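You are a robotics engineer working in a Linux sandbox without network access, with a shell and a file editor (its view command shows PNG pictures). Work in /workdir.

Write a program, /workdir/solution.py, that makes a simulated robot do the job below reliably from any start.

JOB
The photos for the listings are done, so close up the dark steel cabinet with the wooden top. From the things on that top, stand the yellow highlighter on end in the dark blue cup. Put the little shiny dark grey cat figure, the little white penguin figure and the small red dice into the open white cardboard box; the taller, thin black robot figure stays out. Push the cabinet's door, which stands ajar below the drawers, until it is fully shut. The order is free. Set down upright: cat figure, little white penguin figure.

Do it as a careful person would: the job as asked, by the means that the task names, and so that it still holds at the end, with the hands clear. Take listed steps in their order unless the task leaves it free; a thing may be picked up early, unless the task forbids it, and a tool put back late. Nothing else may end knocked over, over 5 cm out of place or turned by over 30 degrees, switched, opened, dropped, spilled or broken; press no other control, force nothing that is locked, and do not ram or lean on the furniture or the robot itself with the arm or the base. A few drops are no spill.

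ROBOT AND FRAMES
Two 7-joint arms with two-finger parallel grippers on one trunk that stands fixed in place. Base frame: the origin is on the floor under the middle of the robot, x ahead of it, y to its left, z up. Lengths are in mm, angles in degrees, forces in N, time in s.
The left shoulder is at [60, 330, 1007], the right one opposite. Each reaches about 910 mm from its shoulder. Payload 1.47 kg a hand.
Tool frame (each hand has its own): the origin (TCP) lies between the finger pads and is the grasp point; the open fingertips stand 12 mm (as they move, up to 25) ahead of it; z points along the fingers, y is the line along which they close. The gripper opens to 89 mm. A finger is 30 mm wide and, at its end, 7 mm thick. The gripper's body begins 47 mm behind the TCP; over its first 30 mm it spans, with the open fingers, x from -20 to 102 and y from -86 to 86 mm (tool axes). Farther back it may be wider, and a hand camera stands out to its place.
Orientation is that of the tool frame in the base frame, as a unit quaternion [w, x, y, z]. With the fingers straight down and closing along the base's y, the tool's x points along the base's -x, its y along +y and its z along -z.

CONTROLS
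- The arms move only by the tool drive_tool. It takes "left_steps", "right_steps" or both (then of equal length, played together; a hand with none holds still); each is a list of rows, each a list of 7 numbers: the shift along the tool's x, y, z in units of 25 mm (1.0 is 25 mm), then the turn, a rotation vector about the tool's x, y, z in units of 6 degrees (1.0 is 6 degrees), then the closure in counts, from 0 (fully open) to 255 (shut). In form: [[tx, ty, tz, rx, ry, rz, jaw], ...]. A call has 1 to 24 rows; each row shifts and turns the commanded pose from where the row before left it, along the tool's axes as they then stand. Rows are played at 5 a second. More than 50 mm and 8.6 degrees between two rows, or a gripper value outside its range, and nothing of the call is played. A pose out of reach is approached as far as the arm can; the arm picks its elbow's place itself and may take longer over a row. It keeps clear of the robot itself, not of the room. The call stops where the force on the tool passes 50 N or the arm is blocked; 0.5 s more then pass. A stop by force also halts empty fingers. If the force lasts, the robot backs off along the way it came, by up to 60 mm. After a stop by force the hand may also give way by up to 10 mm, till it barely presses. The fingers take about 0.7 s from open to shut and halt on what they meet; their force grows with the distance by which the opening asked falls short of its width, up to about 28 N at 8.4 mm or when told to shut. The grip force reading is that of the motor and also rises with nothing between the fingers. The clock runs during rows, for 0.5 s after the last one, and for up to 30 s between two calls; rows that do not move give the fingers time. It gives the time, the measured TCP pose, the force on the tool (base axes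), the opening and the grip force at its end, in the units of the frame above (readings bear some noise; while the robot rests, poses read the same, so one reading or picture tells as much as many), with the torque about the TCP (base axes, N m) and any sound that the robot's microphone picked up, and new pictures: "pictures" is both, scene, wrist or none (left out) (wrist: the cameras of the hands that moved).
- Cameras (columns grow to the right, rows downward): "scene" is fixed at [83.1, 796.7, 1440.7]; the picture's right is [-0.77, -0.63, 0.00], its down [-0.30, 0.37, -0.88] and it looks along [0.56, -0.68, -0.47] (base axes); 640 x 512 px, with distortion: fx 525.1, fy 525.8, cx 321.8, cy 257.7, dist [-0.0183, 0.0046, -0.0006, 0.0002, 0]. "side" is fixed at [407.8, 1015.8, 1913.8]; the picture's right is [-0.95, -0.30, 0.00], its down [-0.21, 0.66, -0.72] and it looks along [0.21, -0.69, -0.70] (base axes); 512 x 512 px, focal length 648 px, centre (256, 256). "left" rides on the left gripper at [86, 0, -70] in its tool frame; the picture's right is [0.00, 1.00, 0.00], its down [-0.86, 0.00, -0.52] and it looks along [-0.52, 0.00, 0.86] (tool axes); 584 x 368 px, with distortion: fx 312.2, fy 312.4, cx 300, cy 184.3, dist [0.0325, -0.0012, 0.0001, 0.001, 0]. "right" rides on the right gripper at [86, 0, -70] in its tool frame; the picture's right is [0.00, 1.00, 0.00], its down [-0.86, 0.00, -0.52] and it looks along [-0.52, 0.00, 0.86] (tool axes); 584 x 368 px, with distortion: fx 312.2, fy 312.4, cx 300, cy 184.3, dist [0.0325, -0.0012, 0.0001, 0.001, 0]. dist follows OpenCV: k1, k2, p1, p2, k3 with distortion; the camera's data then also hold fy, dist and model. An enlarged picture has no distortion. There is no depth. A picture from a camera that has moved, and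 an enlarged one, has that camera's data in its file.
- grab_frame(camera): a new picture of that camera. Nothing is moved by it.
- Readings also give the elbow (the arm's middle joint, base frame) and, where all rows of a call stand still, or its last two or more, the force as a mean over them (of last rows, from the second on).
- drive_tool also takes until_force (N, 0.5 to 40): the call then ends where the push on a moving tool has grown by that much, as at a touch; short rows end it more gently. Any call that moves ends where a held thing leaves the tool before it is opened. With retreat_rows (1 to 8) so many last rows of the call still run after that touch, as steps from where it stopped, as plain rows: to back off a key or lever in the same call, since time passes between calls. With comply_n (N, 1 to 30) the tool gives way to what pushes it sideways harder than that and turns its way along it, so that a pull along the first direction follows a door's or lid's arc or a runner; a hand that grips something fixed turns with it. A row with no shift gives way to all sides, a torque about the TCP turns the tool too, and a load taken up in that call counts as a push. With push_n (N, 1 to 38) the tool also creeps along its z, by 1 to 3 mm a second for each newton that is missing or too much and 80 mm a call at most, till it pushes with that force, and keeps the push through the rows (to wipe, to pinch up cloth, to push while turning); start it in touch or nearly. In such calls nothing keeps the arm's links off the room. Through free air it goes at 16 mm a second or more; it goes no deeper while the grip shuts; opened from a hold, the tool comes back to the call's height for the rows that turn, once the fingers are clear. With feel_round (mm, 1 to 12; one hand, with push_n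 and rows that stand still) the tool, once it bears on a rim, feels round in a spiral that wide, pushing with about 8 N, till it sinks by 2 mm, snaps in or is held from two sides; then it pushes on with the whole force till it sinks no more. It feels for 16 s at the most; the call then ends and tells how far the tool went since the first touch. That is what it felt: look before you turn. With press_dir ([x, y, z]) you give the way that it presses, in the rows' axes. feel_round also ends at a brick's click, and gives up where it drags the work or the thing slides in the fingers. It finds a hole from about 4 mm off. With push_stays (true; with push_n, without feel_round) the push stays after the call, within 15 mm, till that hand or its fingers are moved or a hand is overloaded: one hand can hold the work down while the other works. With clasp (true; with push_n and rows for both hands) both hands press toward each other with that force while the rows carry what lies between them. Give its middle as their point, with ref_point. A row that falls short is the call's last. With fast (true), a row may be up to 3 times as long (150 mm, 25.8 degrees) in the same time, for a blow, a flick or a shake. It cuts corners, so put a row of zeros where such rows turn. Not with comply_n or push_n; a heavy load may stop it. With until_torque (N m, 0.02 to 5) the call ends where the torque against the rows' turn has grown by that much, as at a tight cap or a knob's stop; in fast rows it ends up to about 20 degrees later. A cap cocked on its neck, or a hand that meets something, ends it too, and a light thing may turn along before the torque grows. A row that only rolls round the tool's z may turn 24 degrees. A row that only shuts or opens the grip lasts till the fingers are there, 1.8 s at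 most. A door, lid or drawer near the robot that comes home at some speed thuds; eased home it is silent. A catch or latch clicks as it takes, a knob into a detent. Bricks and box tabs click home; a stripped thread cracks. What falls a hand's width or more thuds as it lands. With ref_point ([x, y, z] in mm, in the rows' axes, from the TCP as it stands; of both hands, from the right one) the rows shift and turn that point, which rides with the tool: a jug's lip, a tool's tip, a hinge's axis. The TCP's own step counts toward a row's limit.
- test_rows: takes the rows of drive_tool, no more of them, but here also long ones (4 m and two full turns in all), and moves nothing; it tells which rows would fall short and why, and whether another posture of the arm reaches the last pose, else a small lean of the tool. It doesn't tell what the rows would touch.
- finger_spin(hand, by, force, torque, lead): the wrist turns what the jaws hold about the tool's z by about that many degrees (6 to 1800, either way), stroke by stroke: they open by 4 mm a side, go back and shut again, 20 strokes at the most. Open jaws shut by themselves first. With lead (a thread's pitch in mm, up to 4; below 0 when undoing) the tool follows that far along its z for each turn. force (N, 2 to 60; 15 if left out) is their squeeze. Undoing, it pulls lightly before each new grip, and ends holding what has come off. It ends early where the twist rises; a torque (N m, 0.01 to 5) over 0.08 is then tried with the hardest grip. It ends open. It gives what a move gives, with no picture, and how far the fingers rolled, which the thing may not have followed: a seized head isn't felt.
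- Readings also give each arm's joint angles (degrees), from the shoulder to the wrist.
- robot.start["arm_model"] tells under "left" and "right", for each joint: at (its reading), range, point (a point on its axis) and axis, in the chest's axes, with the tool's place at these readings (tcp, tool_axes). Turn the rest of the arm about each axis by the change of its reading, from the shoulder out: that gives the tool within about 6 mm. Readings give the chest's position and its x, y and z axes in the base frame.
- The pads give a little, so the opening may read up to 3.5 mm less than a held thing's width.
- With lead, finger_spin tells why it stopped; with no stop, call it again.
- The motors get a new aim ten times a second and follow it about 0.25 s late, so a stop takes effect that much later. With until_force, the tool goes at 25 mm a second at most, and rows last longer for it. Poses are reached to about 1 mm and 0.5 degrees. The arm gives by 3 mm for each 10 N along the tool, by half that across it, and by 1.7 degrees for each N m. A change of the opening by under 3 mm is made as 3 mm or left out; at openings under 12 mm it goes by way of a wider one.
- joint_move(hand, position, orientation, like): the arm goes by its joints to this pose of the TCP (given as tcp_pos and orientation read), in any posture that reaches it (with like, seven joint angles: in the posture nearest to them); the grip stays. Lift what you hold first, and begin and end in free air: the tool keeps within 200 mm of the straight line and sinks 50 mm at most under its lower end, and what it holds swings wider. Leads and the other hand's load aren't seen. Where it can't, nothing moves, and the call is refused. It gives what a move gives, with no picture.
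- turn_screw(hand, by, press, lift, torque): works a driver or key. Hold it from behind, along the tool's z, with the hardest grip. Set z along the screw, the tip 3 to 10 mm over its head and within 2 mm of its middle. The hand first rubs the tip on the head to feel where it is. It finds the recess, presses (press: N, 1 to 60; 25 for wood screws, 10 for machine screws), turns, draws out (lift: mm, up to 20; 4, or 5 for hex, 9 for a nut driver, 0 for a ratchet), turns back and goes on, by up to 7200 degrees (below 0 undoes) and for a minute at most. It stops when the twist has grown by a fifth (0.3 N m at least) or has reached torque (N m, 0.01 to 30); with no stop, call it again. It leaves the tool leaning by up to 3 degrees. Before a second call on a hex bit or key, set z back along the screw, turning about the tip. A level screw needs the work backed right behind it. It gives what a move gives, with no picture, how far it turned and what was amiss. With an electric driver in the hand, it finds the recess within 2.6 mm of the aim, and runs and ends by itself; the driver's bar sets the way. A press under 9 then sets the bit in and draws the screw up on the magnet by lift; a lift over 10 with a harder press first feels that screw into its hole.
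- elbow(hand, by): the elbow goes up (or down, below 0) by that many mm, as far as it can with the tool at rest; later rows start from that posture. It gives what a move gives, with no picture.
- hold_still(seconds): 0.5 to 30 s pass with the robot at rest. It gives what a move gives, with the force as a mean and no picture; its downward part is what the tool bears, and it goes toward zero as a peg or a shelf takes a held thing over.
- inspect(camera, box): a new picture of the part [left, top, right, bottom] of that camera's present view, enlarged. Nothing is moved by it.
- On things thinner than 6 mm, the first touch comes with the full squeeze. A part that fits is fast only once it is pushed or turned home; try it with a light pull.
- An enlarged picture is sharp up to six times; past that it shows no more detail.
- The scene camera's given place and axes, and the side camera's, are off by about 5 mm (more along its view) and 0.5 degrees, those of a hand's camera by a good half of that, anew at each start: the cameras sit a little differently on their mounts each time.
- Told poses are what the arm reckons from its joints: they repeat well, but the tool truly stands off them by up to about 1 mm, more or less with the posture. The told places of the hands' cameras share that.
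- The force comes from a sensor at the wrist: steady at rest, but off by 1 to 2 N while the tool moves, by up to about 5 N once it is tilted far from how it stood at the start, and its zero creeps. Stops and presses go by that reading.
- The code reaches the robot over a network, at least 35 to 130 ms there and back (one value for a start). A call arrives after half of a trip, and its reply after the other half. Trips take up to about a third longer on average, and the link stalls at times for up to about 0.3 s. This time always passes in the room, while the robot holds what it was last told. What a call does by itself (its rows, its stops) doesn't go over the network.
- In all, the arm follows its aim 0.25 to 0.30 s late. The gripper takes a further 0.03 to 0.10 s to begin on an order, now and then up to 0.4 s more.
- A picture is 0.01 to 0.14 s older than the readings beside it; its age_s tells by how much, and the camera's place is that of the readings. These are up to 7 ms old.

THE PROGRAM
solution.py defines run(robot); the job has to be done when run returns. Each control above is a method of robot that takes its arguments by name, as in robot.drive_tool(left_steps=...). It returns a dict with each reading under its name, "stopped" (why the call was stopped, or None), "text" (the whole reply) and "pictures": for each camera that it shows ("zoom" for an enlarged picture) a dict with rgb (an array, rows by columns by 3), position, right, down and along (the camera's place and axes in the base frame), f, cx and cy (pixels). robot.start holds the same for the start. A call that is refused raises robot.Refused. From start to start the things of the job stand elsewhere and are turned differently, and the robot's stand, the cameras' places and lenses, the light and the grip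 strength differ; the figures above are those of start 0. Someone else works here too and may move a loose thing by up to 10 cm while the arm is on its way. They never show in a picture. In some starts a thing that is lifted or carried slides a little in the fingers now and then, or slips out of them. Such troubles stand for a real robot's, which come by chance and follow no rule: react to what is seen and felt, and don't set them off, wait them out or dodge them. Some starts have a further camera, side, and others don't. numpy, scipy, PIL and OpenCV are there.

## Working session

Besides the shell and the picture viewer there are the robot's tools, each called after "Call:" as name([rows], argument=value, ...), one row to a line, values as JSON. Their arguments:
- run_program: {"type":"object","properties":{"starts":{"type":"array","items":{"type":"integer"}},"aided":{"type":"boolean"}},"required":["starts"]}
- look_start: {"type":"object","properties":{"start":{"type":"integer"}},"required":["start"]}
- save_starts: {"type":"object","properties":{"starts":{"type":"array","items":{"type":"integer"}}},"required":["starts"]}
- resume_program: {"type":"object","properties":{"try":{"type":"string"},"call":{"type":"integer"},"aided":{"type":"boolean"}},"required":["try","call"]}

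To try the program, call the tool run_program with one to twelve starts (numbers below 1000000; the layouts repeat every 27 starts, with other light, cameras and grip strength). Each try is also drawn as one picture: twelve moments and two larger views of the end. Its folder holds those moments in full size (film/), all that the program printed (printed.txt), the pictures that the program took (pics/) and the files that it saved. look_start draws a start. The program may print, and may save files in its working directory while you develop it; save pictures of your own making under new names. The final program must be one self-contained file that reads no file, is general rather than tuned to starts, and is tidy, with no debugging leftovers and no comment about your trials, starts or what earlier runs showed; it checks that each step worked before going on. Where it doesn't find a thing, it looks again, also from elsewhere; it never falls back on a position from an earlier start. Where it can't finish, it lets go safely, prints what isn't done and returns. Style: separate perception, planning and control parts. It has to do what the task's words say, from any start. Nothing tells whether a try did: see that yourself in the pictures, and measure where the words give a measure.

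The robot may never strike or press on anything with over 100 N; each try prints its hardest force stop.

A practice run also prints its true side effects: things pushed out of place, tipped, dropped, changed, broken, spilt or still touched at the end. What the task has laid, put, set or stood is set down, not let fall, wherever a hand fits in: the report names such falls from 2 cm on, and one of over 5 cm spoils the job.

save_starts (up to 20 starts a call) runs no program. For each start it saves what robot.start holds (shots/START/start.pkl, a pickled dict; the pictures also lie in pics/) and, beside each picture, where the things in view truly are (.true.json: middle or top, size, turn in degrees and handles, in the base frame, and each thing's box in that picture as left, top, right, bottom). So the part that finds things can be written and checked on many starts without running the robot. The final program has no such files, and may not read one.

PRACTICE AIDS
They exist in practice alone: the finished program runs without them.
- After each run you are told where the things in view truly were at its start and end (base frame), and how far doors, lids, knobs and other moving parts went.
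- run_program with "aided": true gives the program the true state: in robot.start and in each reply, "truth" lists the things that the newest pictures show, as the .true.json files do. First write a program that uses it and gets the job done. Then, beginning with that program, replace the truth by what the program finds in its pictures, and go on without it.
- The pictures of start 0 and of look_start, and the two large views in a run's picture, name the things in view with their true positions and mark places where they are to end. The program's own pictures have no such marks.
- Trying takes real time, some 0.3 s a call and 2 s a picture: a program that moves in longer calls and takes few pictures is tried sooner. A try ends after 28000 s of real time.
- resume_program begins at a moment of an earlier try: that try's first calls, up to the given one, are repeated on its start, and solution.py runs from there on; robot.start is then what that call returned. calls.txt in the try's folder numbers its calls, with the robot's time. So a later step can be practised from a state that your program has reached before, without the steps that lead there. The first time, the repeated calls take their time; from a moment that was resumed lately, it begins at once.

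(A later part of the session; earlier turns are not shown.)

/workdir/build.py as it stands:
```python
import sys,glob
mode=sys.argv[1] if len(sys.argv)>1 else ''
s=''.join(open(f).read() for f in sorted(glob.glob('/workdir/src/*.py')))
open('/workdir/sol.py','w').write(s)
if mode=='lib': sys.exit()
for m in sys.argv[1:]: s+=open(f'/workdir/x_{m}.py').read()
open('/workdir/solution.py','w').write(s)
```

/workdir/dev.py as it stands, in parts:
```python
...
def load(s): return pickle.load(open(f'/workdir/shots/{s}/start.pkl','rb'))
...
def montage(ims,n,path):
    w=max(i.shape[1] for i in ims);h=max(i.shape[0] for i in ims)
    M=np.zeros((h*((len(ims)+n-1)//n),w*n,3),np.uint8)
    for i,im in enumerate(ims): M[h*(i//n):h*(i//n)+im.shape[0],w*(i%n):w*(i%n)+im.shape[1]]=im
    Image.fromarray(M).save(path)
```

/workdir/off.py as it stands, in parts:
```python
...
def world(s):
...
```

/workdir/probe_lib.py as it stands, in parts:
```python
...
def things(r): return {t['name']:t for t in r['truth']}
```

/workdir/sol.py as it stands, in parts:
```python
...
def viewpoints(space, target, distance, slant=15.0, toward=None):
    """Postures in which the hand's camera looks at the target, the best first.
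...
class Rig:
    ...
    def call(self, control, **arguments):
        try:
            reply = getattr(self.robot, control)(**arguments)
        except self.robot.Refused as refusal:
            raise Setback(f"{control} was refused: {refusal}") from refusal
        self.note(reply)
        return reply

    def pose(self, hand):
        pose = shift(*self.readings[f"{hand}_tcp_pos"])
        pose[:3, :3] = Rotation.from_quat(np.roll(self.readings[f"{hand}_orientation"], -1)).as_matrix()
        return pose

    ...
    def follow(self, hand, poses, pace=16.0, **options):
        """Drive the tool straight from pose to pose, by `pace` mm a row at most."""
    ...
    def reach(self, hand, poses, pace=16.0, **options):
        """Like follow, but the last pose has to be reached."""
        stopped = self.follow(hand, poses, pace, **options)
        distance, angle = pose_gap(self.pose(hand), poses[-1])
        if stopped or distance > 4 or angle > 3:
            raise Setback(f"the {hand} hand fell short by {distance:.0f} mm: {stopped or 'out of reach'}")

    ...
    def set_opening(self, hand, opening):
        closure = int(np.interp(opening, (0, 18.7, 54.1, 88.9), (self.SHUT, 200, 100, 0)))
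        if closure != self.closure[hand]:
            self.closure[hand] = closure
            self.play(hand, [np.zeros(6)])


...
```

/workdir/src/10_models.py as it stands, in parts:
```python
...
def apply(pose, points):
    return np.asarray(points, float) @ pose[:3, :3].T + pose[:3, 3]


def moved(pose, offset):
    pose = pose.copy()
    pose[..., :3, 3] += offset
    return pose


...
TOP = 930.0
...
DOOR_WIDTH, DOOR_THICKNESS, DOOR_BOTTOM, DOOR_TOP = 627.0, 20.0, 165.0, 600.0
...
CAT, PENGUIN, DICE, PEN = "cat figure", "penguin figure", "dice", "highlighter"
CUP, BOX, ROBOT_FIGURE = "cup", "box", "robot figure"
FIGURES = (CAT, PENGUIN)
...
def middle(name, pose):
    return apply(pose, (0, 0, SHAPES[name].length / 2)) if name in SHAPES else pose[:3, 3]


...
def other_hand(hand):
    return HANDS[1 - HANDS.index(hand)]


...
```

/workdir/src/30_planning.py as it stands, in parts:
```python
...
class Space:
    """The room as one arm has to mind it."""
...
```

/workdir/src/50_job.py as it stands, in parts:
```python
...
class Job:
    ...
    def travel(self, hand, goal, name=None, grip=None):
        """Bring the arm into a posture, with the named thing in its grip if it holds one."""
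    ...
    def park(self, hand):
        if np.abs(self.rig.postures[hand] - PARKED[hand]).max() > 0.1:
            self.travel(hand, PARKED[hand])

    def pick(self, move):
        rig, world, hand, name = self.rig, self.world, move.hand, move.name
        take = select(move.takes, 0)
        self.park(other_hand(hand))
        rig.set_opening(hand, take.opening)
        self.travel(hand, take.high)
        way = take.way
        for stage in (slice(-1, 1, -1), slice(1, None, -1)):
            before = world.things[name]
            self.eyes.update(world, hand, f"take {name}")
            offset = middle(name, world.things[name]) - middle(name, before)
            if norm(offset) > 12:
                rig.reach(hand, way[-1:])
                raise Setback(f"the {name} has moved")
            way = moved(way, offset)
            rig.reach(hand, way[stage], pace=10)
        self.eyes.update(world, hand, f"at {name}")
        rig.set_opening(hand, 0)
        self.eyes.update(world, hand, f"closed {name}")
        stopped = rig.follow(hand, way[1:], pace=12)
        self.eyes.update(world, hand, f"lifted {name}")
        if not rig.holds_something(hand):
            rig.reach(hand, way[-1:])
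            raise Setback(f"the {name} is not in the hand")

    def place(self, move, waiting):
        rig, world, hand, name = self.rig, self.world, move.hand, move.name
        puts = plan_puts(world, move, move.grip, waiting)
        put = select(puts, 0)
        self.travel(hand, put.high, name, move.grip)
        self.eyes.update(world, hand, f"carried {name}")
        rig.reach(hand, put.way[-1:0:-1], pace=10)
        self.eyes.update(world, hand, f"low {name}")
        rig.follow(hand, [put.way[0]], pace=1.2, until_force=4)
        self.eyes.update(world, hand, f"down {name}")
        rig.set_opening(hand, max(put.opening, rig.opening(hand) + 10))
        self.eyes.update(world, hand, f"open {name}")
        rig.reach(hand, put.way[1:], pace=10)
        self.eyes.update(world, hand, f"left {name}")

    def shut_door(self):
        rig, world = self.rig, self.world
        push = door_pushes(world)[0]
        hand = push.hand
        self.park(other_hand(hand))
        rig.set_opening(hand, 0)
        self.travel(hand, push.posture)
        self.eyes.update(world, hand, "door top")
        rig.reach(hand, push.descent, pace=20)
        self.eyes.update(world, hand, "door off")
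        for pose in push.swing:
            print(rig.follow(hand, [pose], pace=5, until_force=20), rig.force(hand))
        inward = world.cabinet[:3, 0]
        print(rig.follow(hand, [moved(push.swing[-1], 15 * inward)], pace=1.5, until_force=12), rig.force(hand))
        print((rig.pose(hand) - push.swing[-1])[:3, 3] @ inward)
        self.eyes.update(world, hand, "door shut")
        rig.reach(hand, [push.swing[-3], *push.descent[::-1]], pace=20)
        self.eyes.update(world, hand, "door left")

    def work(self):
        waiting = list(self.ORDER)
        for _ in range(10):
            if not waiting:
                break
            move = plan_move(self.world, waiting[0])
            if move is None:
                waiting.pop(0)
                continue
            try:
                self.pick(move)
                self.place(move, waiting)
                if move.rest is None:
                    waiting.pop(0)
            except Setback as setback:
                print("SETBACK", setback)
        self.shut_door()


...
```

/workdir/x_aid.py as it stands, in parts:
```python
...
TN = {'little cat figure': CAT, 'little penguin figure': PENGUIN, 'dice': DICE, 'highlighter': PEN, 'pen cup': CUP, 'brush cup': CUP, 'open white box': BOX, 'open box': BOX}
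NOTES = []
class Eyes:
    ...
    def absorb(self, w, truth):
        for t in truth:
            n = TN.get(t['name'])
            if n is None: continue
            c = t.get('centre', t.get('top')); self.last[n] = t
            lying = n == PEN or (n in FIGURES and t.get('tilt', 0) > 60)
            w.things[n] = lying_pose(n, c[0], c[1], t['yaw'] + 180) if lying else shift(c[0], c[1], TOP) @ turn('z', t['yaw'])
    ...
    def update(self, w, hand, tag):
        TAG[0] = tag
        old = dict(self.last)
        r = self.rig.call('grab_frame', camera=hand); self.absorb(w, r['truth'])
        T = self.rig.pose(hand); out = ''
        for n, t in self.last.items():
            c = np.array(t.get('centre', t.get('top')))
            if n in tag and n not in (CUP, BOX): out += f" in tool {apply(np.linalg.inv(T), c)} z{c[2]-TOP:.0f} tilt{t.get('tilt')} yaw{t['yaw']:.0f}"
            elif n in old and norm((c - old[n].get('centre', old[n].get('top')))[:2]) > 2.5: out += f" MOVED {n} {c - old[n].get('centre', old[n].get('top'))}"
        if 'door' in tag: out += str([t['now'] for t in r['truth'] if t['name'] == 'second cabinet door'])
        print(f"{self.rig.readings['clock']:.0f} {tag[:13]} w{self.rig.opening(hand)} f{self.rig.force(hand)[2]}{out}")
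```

View /workdir/runs/007_start0/film.png

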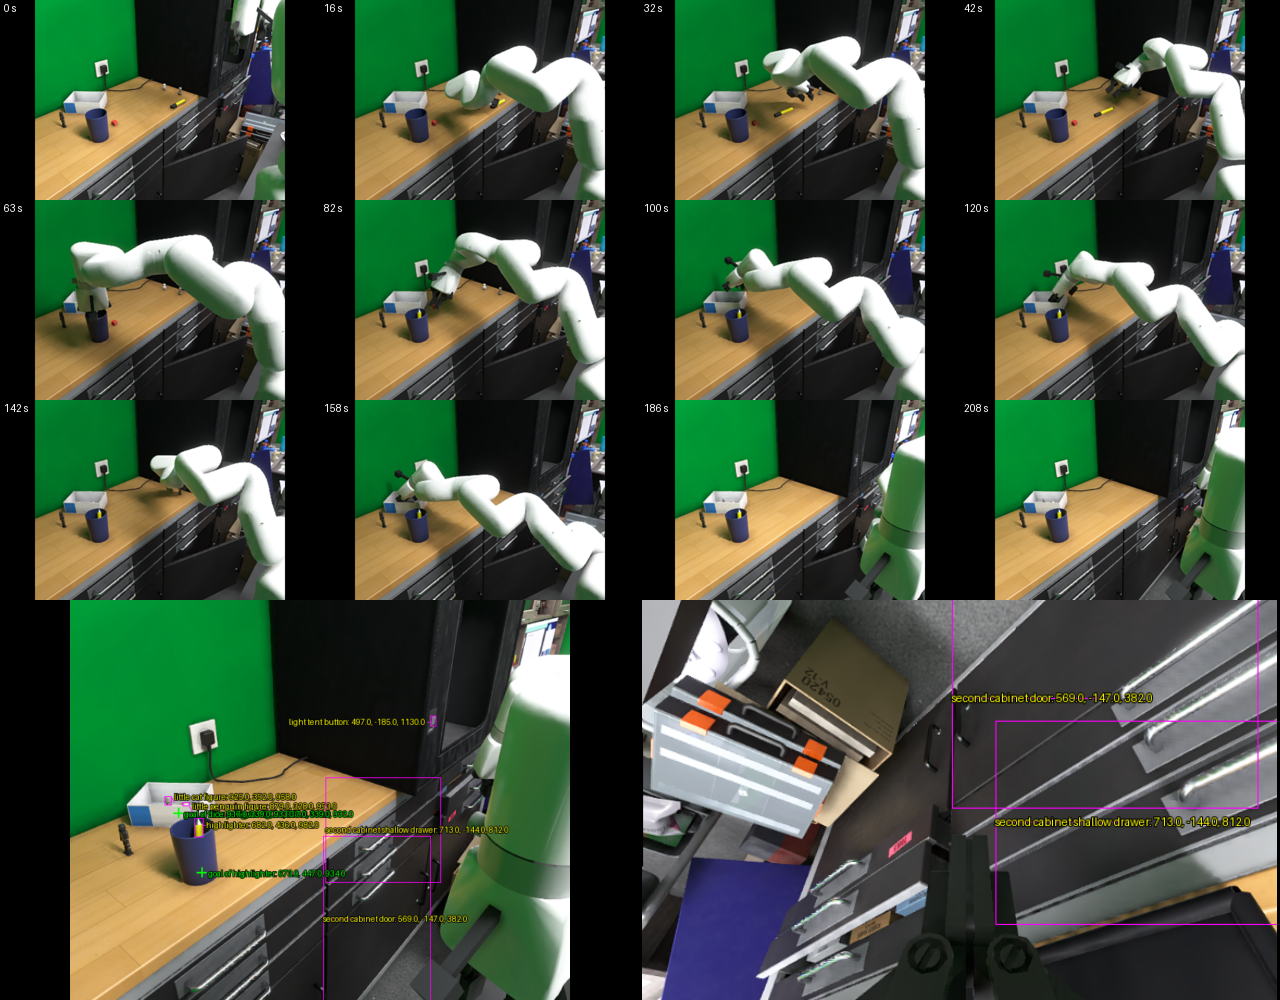

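```bash
cd /workdir; head -14 runs/007_start0/printed.txt; cat > lg.py <<'EOF'
import pickle,glob,numpy as np,dev
def log(n): return pickle.load(open(glob.glob(f'/workdir/runs/{int(n):03d}_*')[0]+'/log.pkl','rb'))
def pics(L): return [(e['tag'],e,c,p) for e in L['log'] for c,p in e['reply'].get('pictures',{}).items()]
EOF
python3 - <<'EOF'
from lg import *
from sol import *
L=log(7)
import collections
w=collections.defaultdict(float)
for e in L['log']: w[e['control']]+=e['wall']
print(dict(w))
err=[np.abs(np.array(e['reply'][e['args']['hand']+'_joint angles'])-e['args']['like']).max() for e in L['log'] if e['control']=='joint_move'];print(np.round(err,1))
P=pics(L);print([ (i,p[0][:9]) for i,p in enumerate(P)])
dev.montage([P[i][3]['rgb'] for i in (0,1,4,5,9,10,15,19,20,21,25,29)],3,'v/a.png')
EOF
```

```text
13 take highligh w42.4 f0.7 in tool [-47.4  -0.3 106.5] z7 tilt14 yaw84
16 take highligh w42.4 f1.1 in tool [-9.4  0.4 69.2] z7 tilt14 yaw84
17 at highlighte w42.4 f1.0 in tool [ 6.5  0.2 53.4] z7 tilt14 yaw84
18 closed highli w22.4 f1.2 in tool [ 7.   0.2 54.6] z7 tilt15 yaw84
21 lifted highli w22.4 f0.7 in tool [ 7.  -0.6 54.5] z80 tilt15 yaw84
SETBACK the left arm left its path: stopped (left hand): the held thing left the tool; the commanded pose is now the measured one
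27 take highligh w42.1 f0.9 in tool [-127.9  -63.6  -31.2] z7 tilt166 yaw79
SETBACK the highlighter has moved
42 take highligh w42.1 f-0.5 in tool [-53.1  -7.7  97.2] z7 tilt166 yaw79
45 take highligh w42.1 f-0.2 in tool [-14.2  -0.6  59.4] z7 tilt166 yaw79
46 at highlighte w42.1 f-0.5 in tool [ 1.6 -0.2 44.1] z7 tilt166 yaw79
48 closed highli w16.1 f-0.7 in tool [ 2.6  2.6 44.2] z8 tilt168 yaw80
50 lifted highli w16.1 f-0.6 in tool [ 2.7  2.1 44.8] z82 tilt174 yaw80
56 carried highl w16.1 f-0.5 in tool [ 0.6  2.5 45.1] z186 tilt97 yaw92
{'joint_move': 133.5626323223114, 'drive_tool': 174.48646426200867, 'grab_frame': 56.895676374435425}
[0.4 1.2 0.8 1.9 2.3 2.6 0.5 0.1 0.6 0.1 1.3 1.9 1.9 1.  0.7 0.4 3.  0.5
 0.7 1.1 0.5 0.5 1.2 1.  0.9 1.3 0.6 0.2 0.5 0.6 0.4 0.3 0.5 1.3 0.3 0.3
 0.4 0.2 1.3 1.6 1.6 0.7 0.5 0.2 0.5 1.  1.2 1.4 2.3 1.1 0.3 1.  1.8 2.6
 3.4]
[(0, 'take high'), (1, 'take high'), (2, 'at highli'), (3, 'closed hi'), (4, 'lifted hi'), (5, 'take high'), (6, 'take high'), (7, 'take high'), (8, 'at highli'), (9, 'closed hi'), (10, 'lifted hi'), (11, 'carried h'), (12, 'low highl'), (13, 'down high'), (14, 'open high'), (15, 'left high'), (16, 'take dice'), (17, 'take dice'), (18, 'at dice'), (19, 'closed di'), (20, 'lifted di'), (21, 'carried d'), (22, 'low dice'), (23, 'down dice'), (24, 'open dice'), (25, 'left dice'), (26, 'take peng'), (27, 'take peng'), (28, 'at pengui'), (29, 'closed pe'), (30, 'lifted pe'), (31, 'carried p'), (32, 'low pengu'), (33, 'down peng'), (34, 'open peng'), (35, 'left peng'), (36, 'take cat '), (37, 'take cat '), (38, 'at cat fi'), (39, 'closed ca'), (40, 'lifted ca'), (41, 'carried c'), (42, 'low cat f'), (43, 'down cat '), (44, 'open cat '), (45, 'left cat '), (46, 'door top'), (47, 'door off'), (48, 'door shut'), (49, 'door left')]
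```

View /workdir/v/a.png

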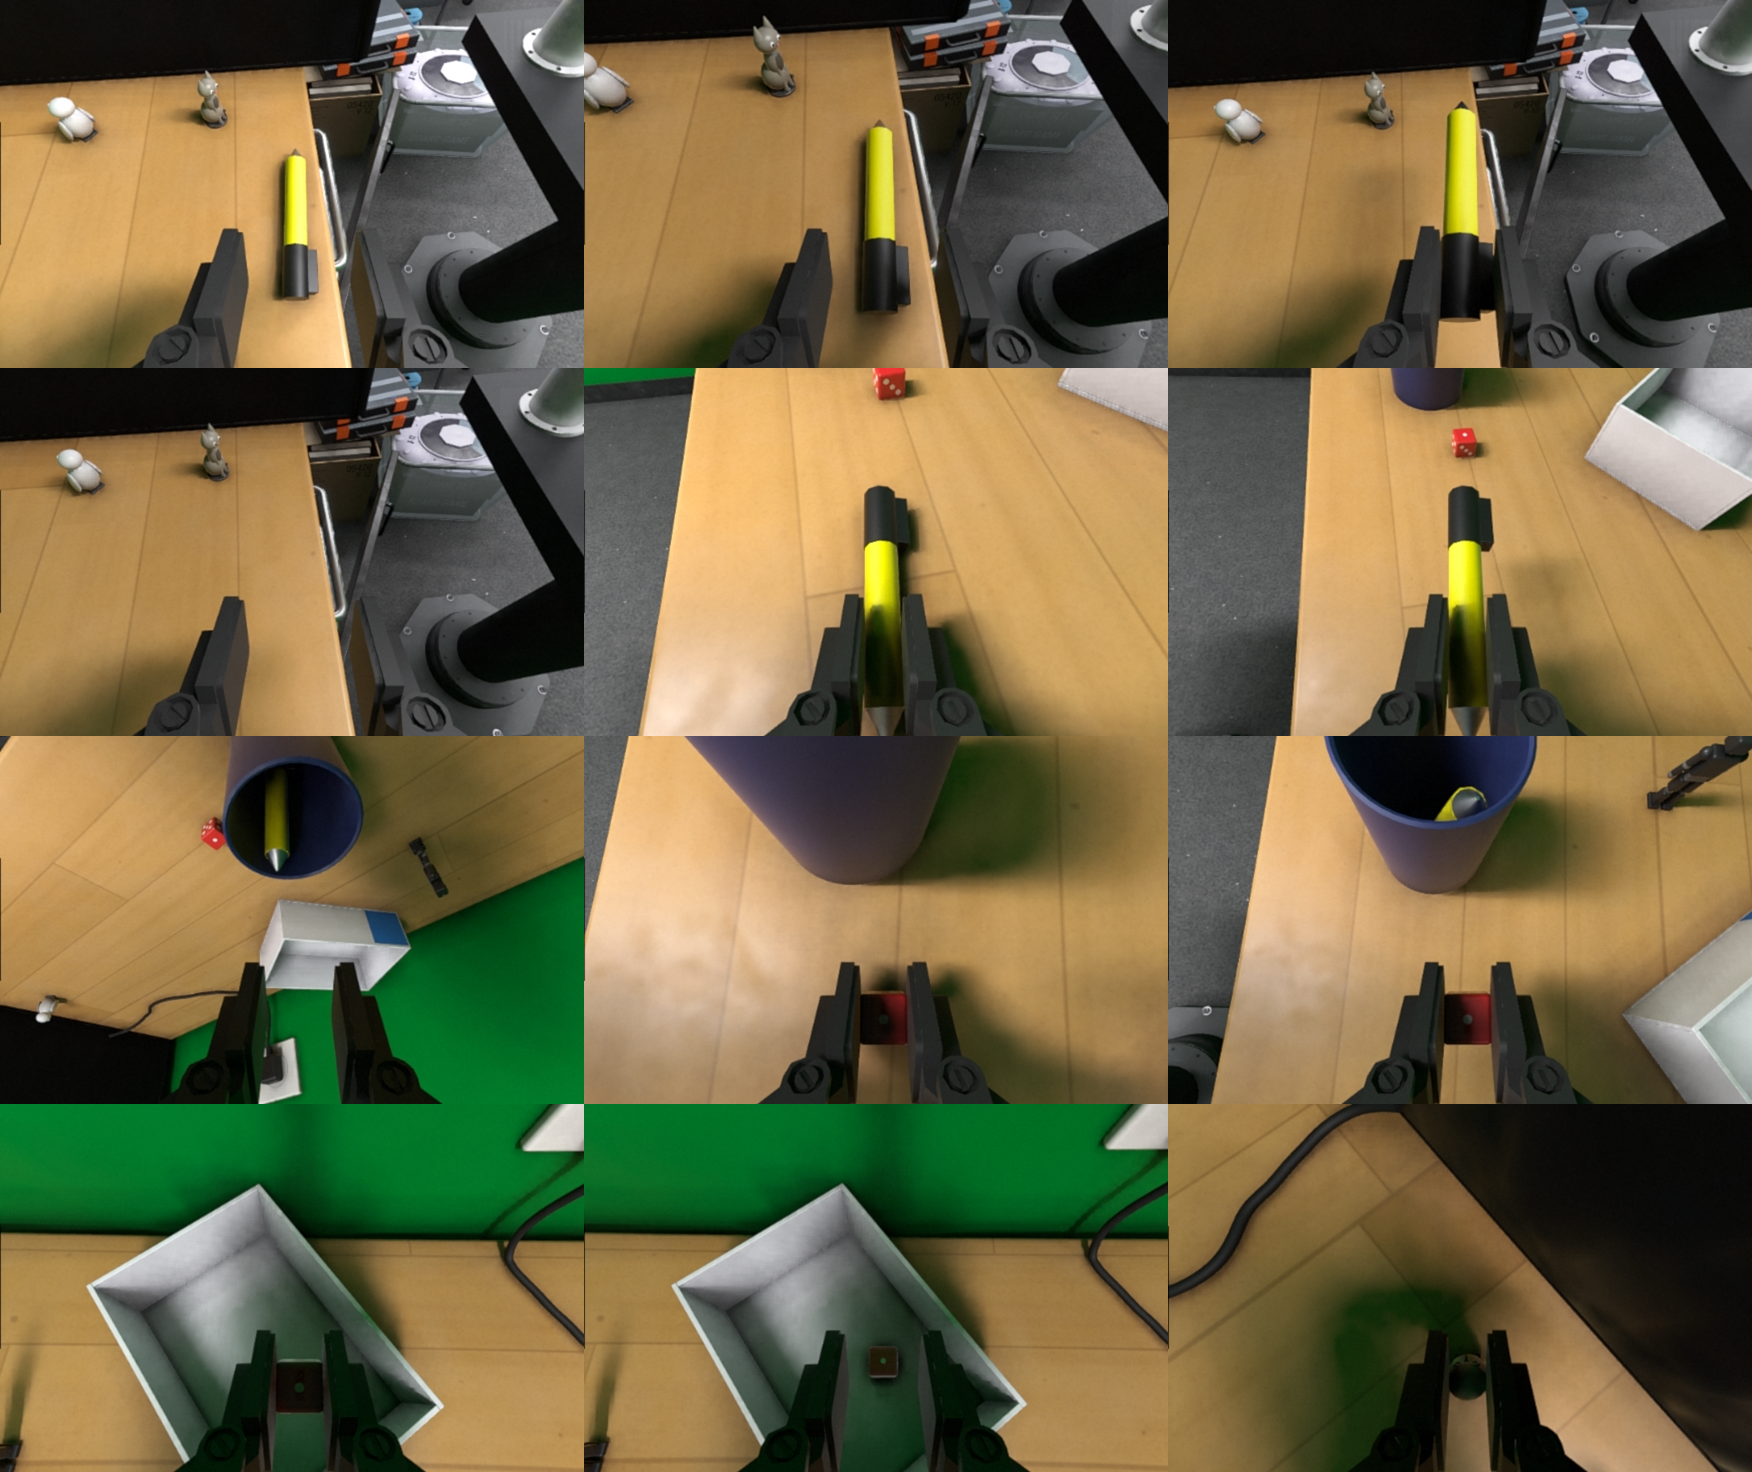

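```bash
cd /workdir && python3 - <<'EOF'
from lg import *
L=log(7)
for e in L['log'][12:27]:
    r=e['reply'];t=[t for t in r['truth'] if t['name']=='highlighter']
    print(e['control'][:5],r['clock'],r['left_tcp_pos'],r['left_gripper_width'],r['left_grip_force'],t and (t[0]['centre'],t[0]['tilt']),r.get('stopped'))
print([e['reply']['text'] for e in L['log'] if e['reply'].get('stopped')][0][:700])
print([e['reply']['text'] for e in L['log'] if e['reply'].get('stopped')][-1][-700:])
import re
print([(e['reply']['clock'],l) for e in L['log'] for l in e['reply']['text'].split('\n') if 'sound' in l.lower() or 'heard' in l.lower()])
print([k for k in L['log'][-1]['reply']])
EOF
```

```text
drive 17.1 [583.3, 81.2, 958.1] 42.4 0.0 ([578.0, 32.0, 937.0], 14) None
grab_ 17.1 [583.3, 81.2, 958.1] 42.4 0.0 ([578.0, 32.0, 937.0], 14) None
drive 18.2 [583.4, 81.5, 958.3] 22.4 28.5 ([578.0, 31.0, 937.0], 15) None
grab_ 18.2 [583.4, 81.5, 958.3] 22.4 28.5 ([578.0, 31.0, 937.0], 15) None
drive 20.8 [585.0, 100.5, 1031.2] 22.4 27.7 ([580.0, 50.0, 1010.0], 15) None
grab_ 20.8 [585.0, 100.5, 1031.2] 22.4 27.7 ([580.0, 50.0, 1010.0], 15) None
joint 23.6 [606.6, 182.6, 1087.5] 0.0 20.6 ([658.0, 203.0, 938.0], 172) stopped (left hand): the held thing left the tool; the commanded pose is now the measured one
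drive 25.8 [606.6, 182.5, 1087.3] 42.1 0.0 ([660.0, 202.0, 937.0], 166) None
joint 27.2 [586.9, 118.2, 1031.9] 42.1 0.0 ([660.0, 202.0, 937.0], 166) None
grab_ 27.2 [586.9, 118.2, 1031.9] 42.1 0.0 ([660.0, 202.0, 937.0], 166) None
drive 28.3 [587.8, 119.0, 1030.7] 42.1 0.0 ([660.0, 202.0, 937.0], 166) None
joint 30.5 [590.5, 115.2, 1017.9] 42.1 0.0 ([660.0, 202.0, 937.0], 166) None
joint 31.7 [596.8, 114.9, 1007.7] 42.1 0.0 ([660.0, 202.0, 937.0], 166) None
joint 33.0 [608.8, 116.3, 1000.6] 42.1 0.1 ([660.0, 202.0, 937.0], 166) None
joint 34.3 [627.5, 122.5, 1003.4] 42.1 0.0 ([660.0, 202.0, 937.0], 166) None
clock: 23.6
left_tcp_pos: [606.6, 182.6, 1087.5]
left_orientation: [-0.142, -0.514, 0.81, -0.245]
left_wrist_force: [-0.7, 0.1, 0.6]
left_torque: [0.04, -0.09, 0.06]
left_gripper_width: 0.0
left_grip_force: 20.6
left_joint angles: [-9.1, 12.8, 13.3, 88.1, 30.5, 77.5, -117.7]
left_elbow: [175.1, 335.9, 1281.1]
right_tcp_pos: [125.0, -508.4, 1106.9]
right_orientation: [0.0, 0.819, -0.574, 0.0]
right_wrist_force: [-0.1, 0.0, 0.0]
right_torque: [0.01, -0.02, 0.0]
right_gripper_width: 88.9
right_grip_force: 0.1
right_joint angles: [-67.6, -55.0, -1.1, 135.0, -1.0, 100.0, 1.6]
right_elbow: [-21.0, -135.9, 1218.0]
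chest position: [0.1, -0.0, 1007.1]
chest axes: [[1.0, 0.0, 0.0], [0.0, 1.0, 0.0], [0
9, -1.1, 134.9, -0.9, 100.1, 1.4]
left_elbow: [-2.9, 130.0, 1218.0]
right_tcp_pos: [532.8, -249.9, 571.8]
right_orientation: [0.377, 0.161, 0.91, -0.066]
right_wrist_force: [-1.3, 0.3, 0.8]
right_torque: [-0.03, -0.02, 0.0]
right_gripper_width: 0.0
right_grip_force: 23.0
right_joint angles: [76.8, 91.1, -46.9, 129.4, -3.6, -35.5, -81.5]
right_elbow: [164.0, -54.0, 965.1]
right joints allow a turn about the tool's z of: [360.0, -150.0]
chest position: [0.1, -0.0, 1007.1]
chest axes: [[1.0, 0.0, 0.0], [0.0, 1.0, 0.0], [0.0, 0.0, 1.0]]
stopped in row 7 (right hand): the force on the tool changed by as much as was asked; the commanded pose now lies on the row's line, as far along as the tool got
[(196.8, 'heard: click')]
['stopped', 'text', 'clock', 'left_tcp_pos', 'left_orientation', 'left_wrist_force', 'left_torque', 'left_gripper_width', 'left_grip_force', 'left_joint angles', 'left_elbow', 'right_tcp_pos', 'right_orientation', 'right_wrist_force', 'right_torque', 'right_gripper_width', 'right_grip_force', 'right_joint angles', 'right_elbow', 'chest position', 'chest axes', 'truth', 'pictures', 'arm_model', 'left_mean force', 'right_mean force', "left joints allow a turn about the tool's z of", 'taken', 'stopped (left hand)', "right joints allow a turn about the tool's z of", 'heard', 'stopped in row 7 (right hand)']
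```

```bash
cd /workdir && python3 - <<'EOF'
from lg import *
P=pics(log(7))
dev.montage([P[i][3]['rgb'] for i in (16,26,27,36,37,40,45,11,46)],3,'v/a.png')
EOF
```

```text
(no output)
```

View /workdir/v/a.png

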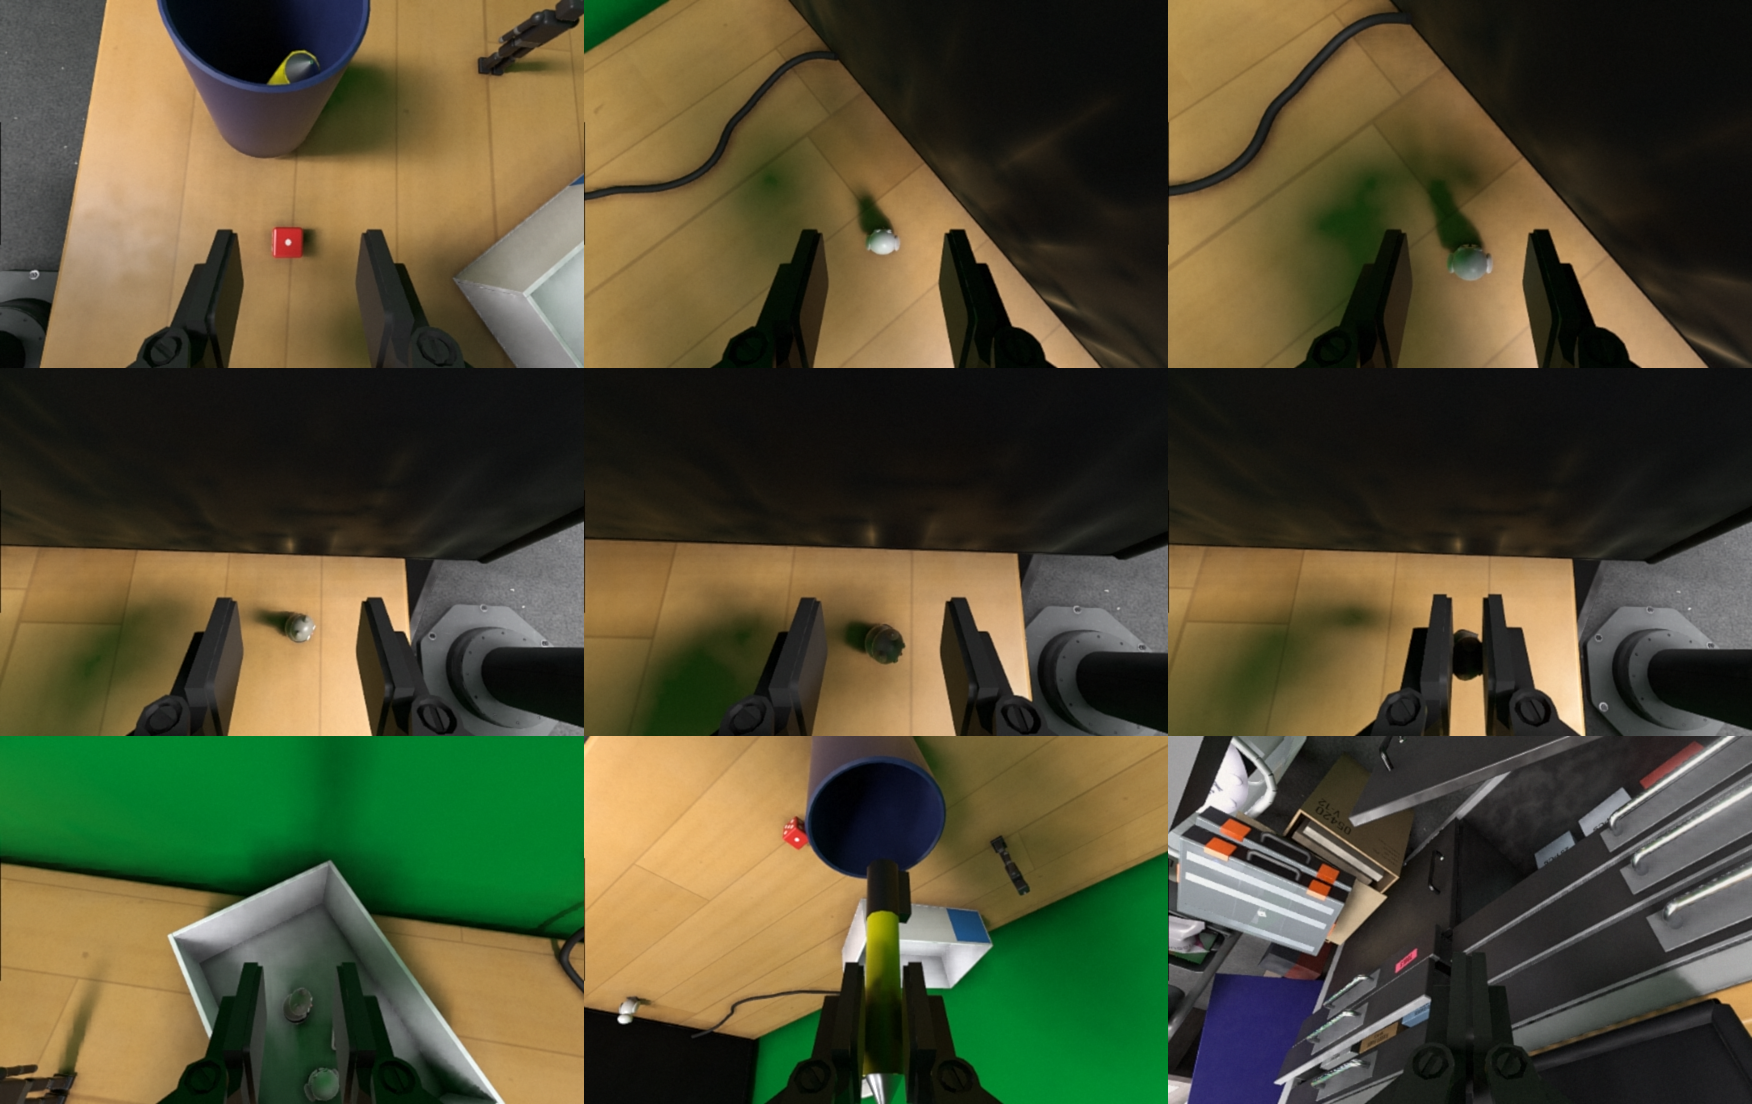

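```bash
cd /workdir && python3 - <<'EOF'
p='src/50_job.py';s=open(p).read()
s=s.replace('''    def pick(self, move):''','''    def look(self, hand, target, distance, slant, tag, radius=None):
        self.park(other_hand(hand))
        self.rig.set_opening(hand, 0)
        for q in viewpoints(Space(self.world, hand), target, distance, slant)[:1]:
            self.travel(hand, q)
            self.eyes.update(self.world, hand, tag)
            if radius:
                self.eyes.zoom(hand, target, radius)

    def pick(self, move):''')
s=s.replace('''            self.eyes.update(world, hand, f"take {name}")
''','''            self.eyes.update(world, hand, f"take {name}")
''').replace('''        self.eyes.update(world, hand, f"at {name}")''','''        self.eyes.note(world, hand, f"at {name}")''')
for t in ('closed','low','down','open'): s=s.replace(f'self.eyes.update(world, hand, f"{t}',f'self.eyes.note(world, hand, f"{t}')
s=s.replace('''        self.eyes.update(world, hand, f"carried {name}")
''','''        self.eyes.update(world, hand, f"carried {name}")
        self.eyes.zoom("scene", rig.pose(hand)[:3, 3], 75)
''')
s=s.replace('''        self.eyes.update(world, hand, f"left {name}")
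''','''        self.eyes.update(world, hand, f"left {name}")
        if name in FIGURES and move.rest is None:
            self.look(hand, world.things[BOX][:3, 3], 260, 20, "inbox", 100)
''')
a=s.index('        self.eyes.update(world, hand, "door top")');b=s.index('    def work')
s=s[:a]+'''        self.eyes.update(world, hand, "door top")
        rig.reach(hand, push.descent, pace=20)
        rig.reach(hand, push.swing[:-1], pace=8)
        inward = world.cabinet[:3, 0]
        stopped = rig.follow(hand, [push.swing[-1], moved(push.swing[-1], 15 * inward)], pace=2, until_force=12)
        say(stopped and stopped[:20], rig.readings.get("heard"), (rig.pose(hand) - push.swing[-1])[:3, 3] @ inward)
        rig.reach(hand, [push.swing[-3], *push.descent[::-1]], pace=20)
        self.eyes.update(world, hand, "door left")
        rig.call("grab_frame", camera="scene")

'''+s[b:]
s=s.replace('''        waiting = list(self.ORDER)
''','''        waiting = list(self.ORDER)
        for y in (280, 70, -130):
            self.look("left", apply(self.world.cabinet, (210, y, TOP)), 420, 25, "survey")
        self.look("left", apply(self.world.cabinet, (-110, -330, DOOR_TOP)), 600, 10, "doorview")
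''').replace('print("SETBACK", setback)','say("SETBACK", setback)\n                self.look("left", apply(self.world.cabinet, (210, 70, TOP)), 420, 25, "resurvey")')
open(p,'w').write(s)
s=open('x_aid.py').read()
s=s.replace('''        old = dict(self.last)
        r = self.rig.call('grab_frame', camera=hand); self.absorb(w, r['truth'])
''','''        self.rig.call('grab_frame', camera=hand)
        self.note(w, hand, tag)
        if tag.startswith('take') and not self.rig.pose(hand)[2, 3] < TOP + 75: self.zoom(hand, middle(tag[5:], w.things[tag[5:]]), 70 if PEN in tag else 40)
    def zoom(self, cam, c, rad):
        pc = self.rig.robot.start['pictures'][cam] if cam == 'scene' else self.rig.readings['pictures'][cam]
        d = np.array(c) - pc['position']; z = d @ pc['along']
        u, v = pc['cx'] + pc['f'] * d @ pc['right'] / z, pc['cy'] + pc['f'] * d @ pc['down'] / z; w = pc['f'] * rad / z
        H, W = pc['rgb'].shape[:2]
        try: self.rig.call('inspect', camera=cam, box=[int(max(0, u - w)), int(max(0, v - w)), int(min(W, u + w)), int(min(H, v + w))])
        except Setback as e: say(e)
    def note(self, w, hand, tag):
        old = dict(self.last); r = self.rig.readings; self.absorb(w, r['truth'])
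''').replace("        print(f","        say(f")
s=s.replace("NOTES = []","def say(*a):\n    with open('notes.txt', 'a') as f: print(*a, file=f)")
open('x_aid.py','w').write(s)
EOF
python3 build.py dev aid
```

```text
(no output)
```

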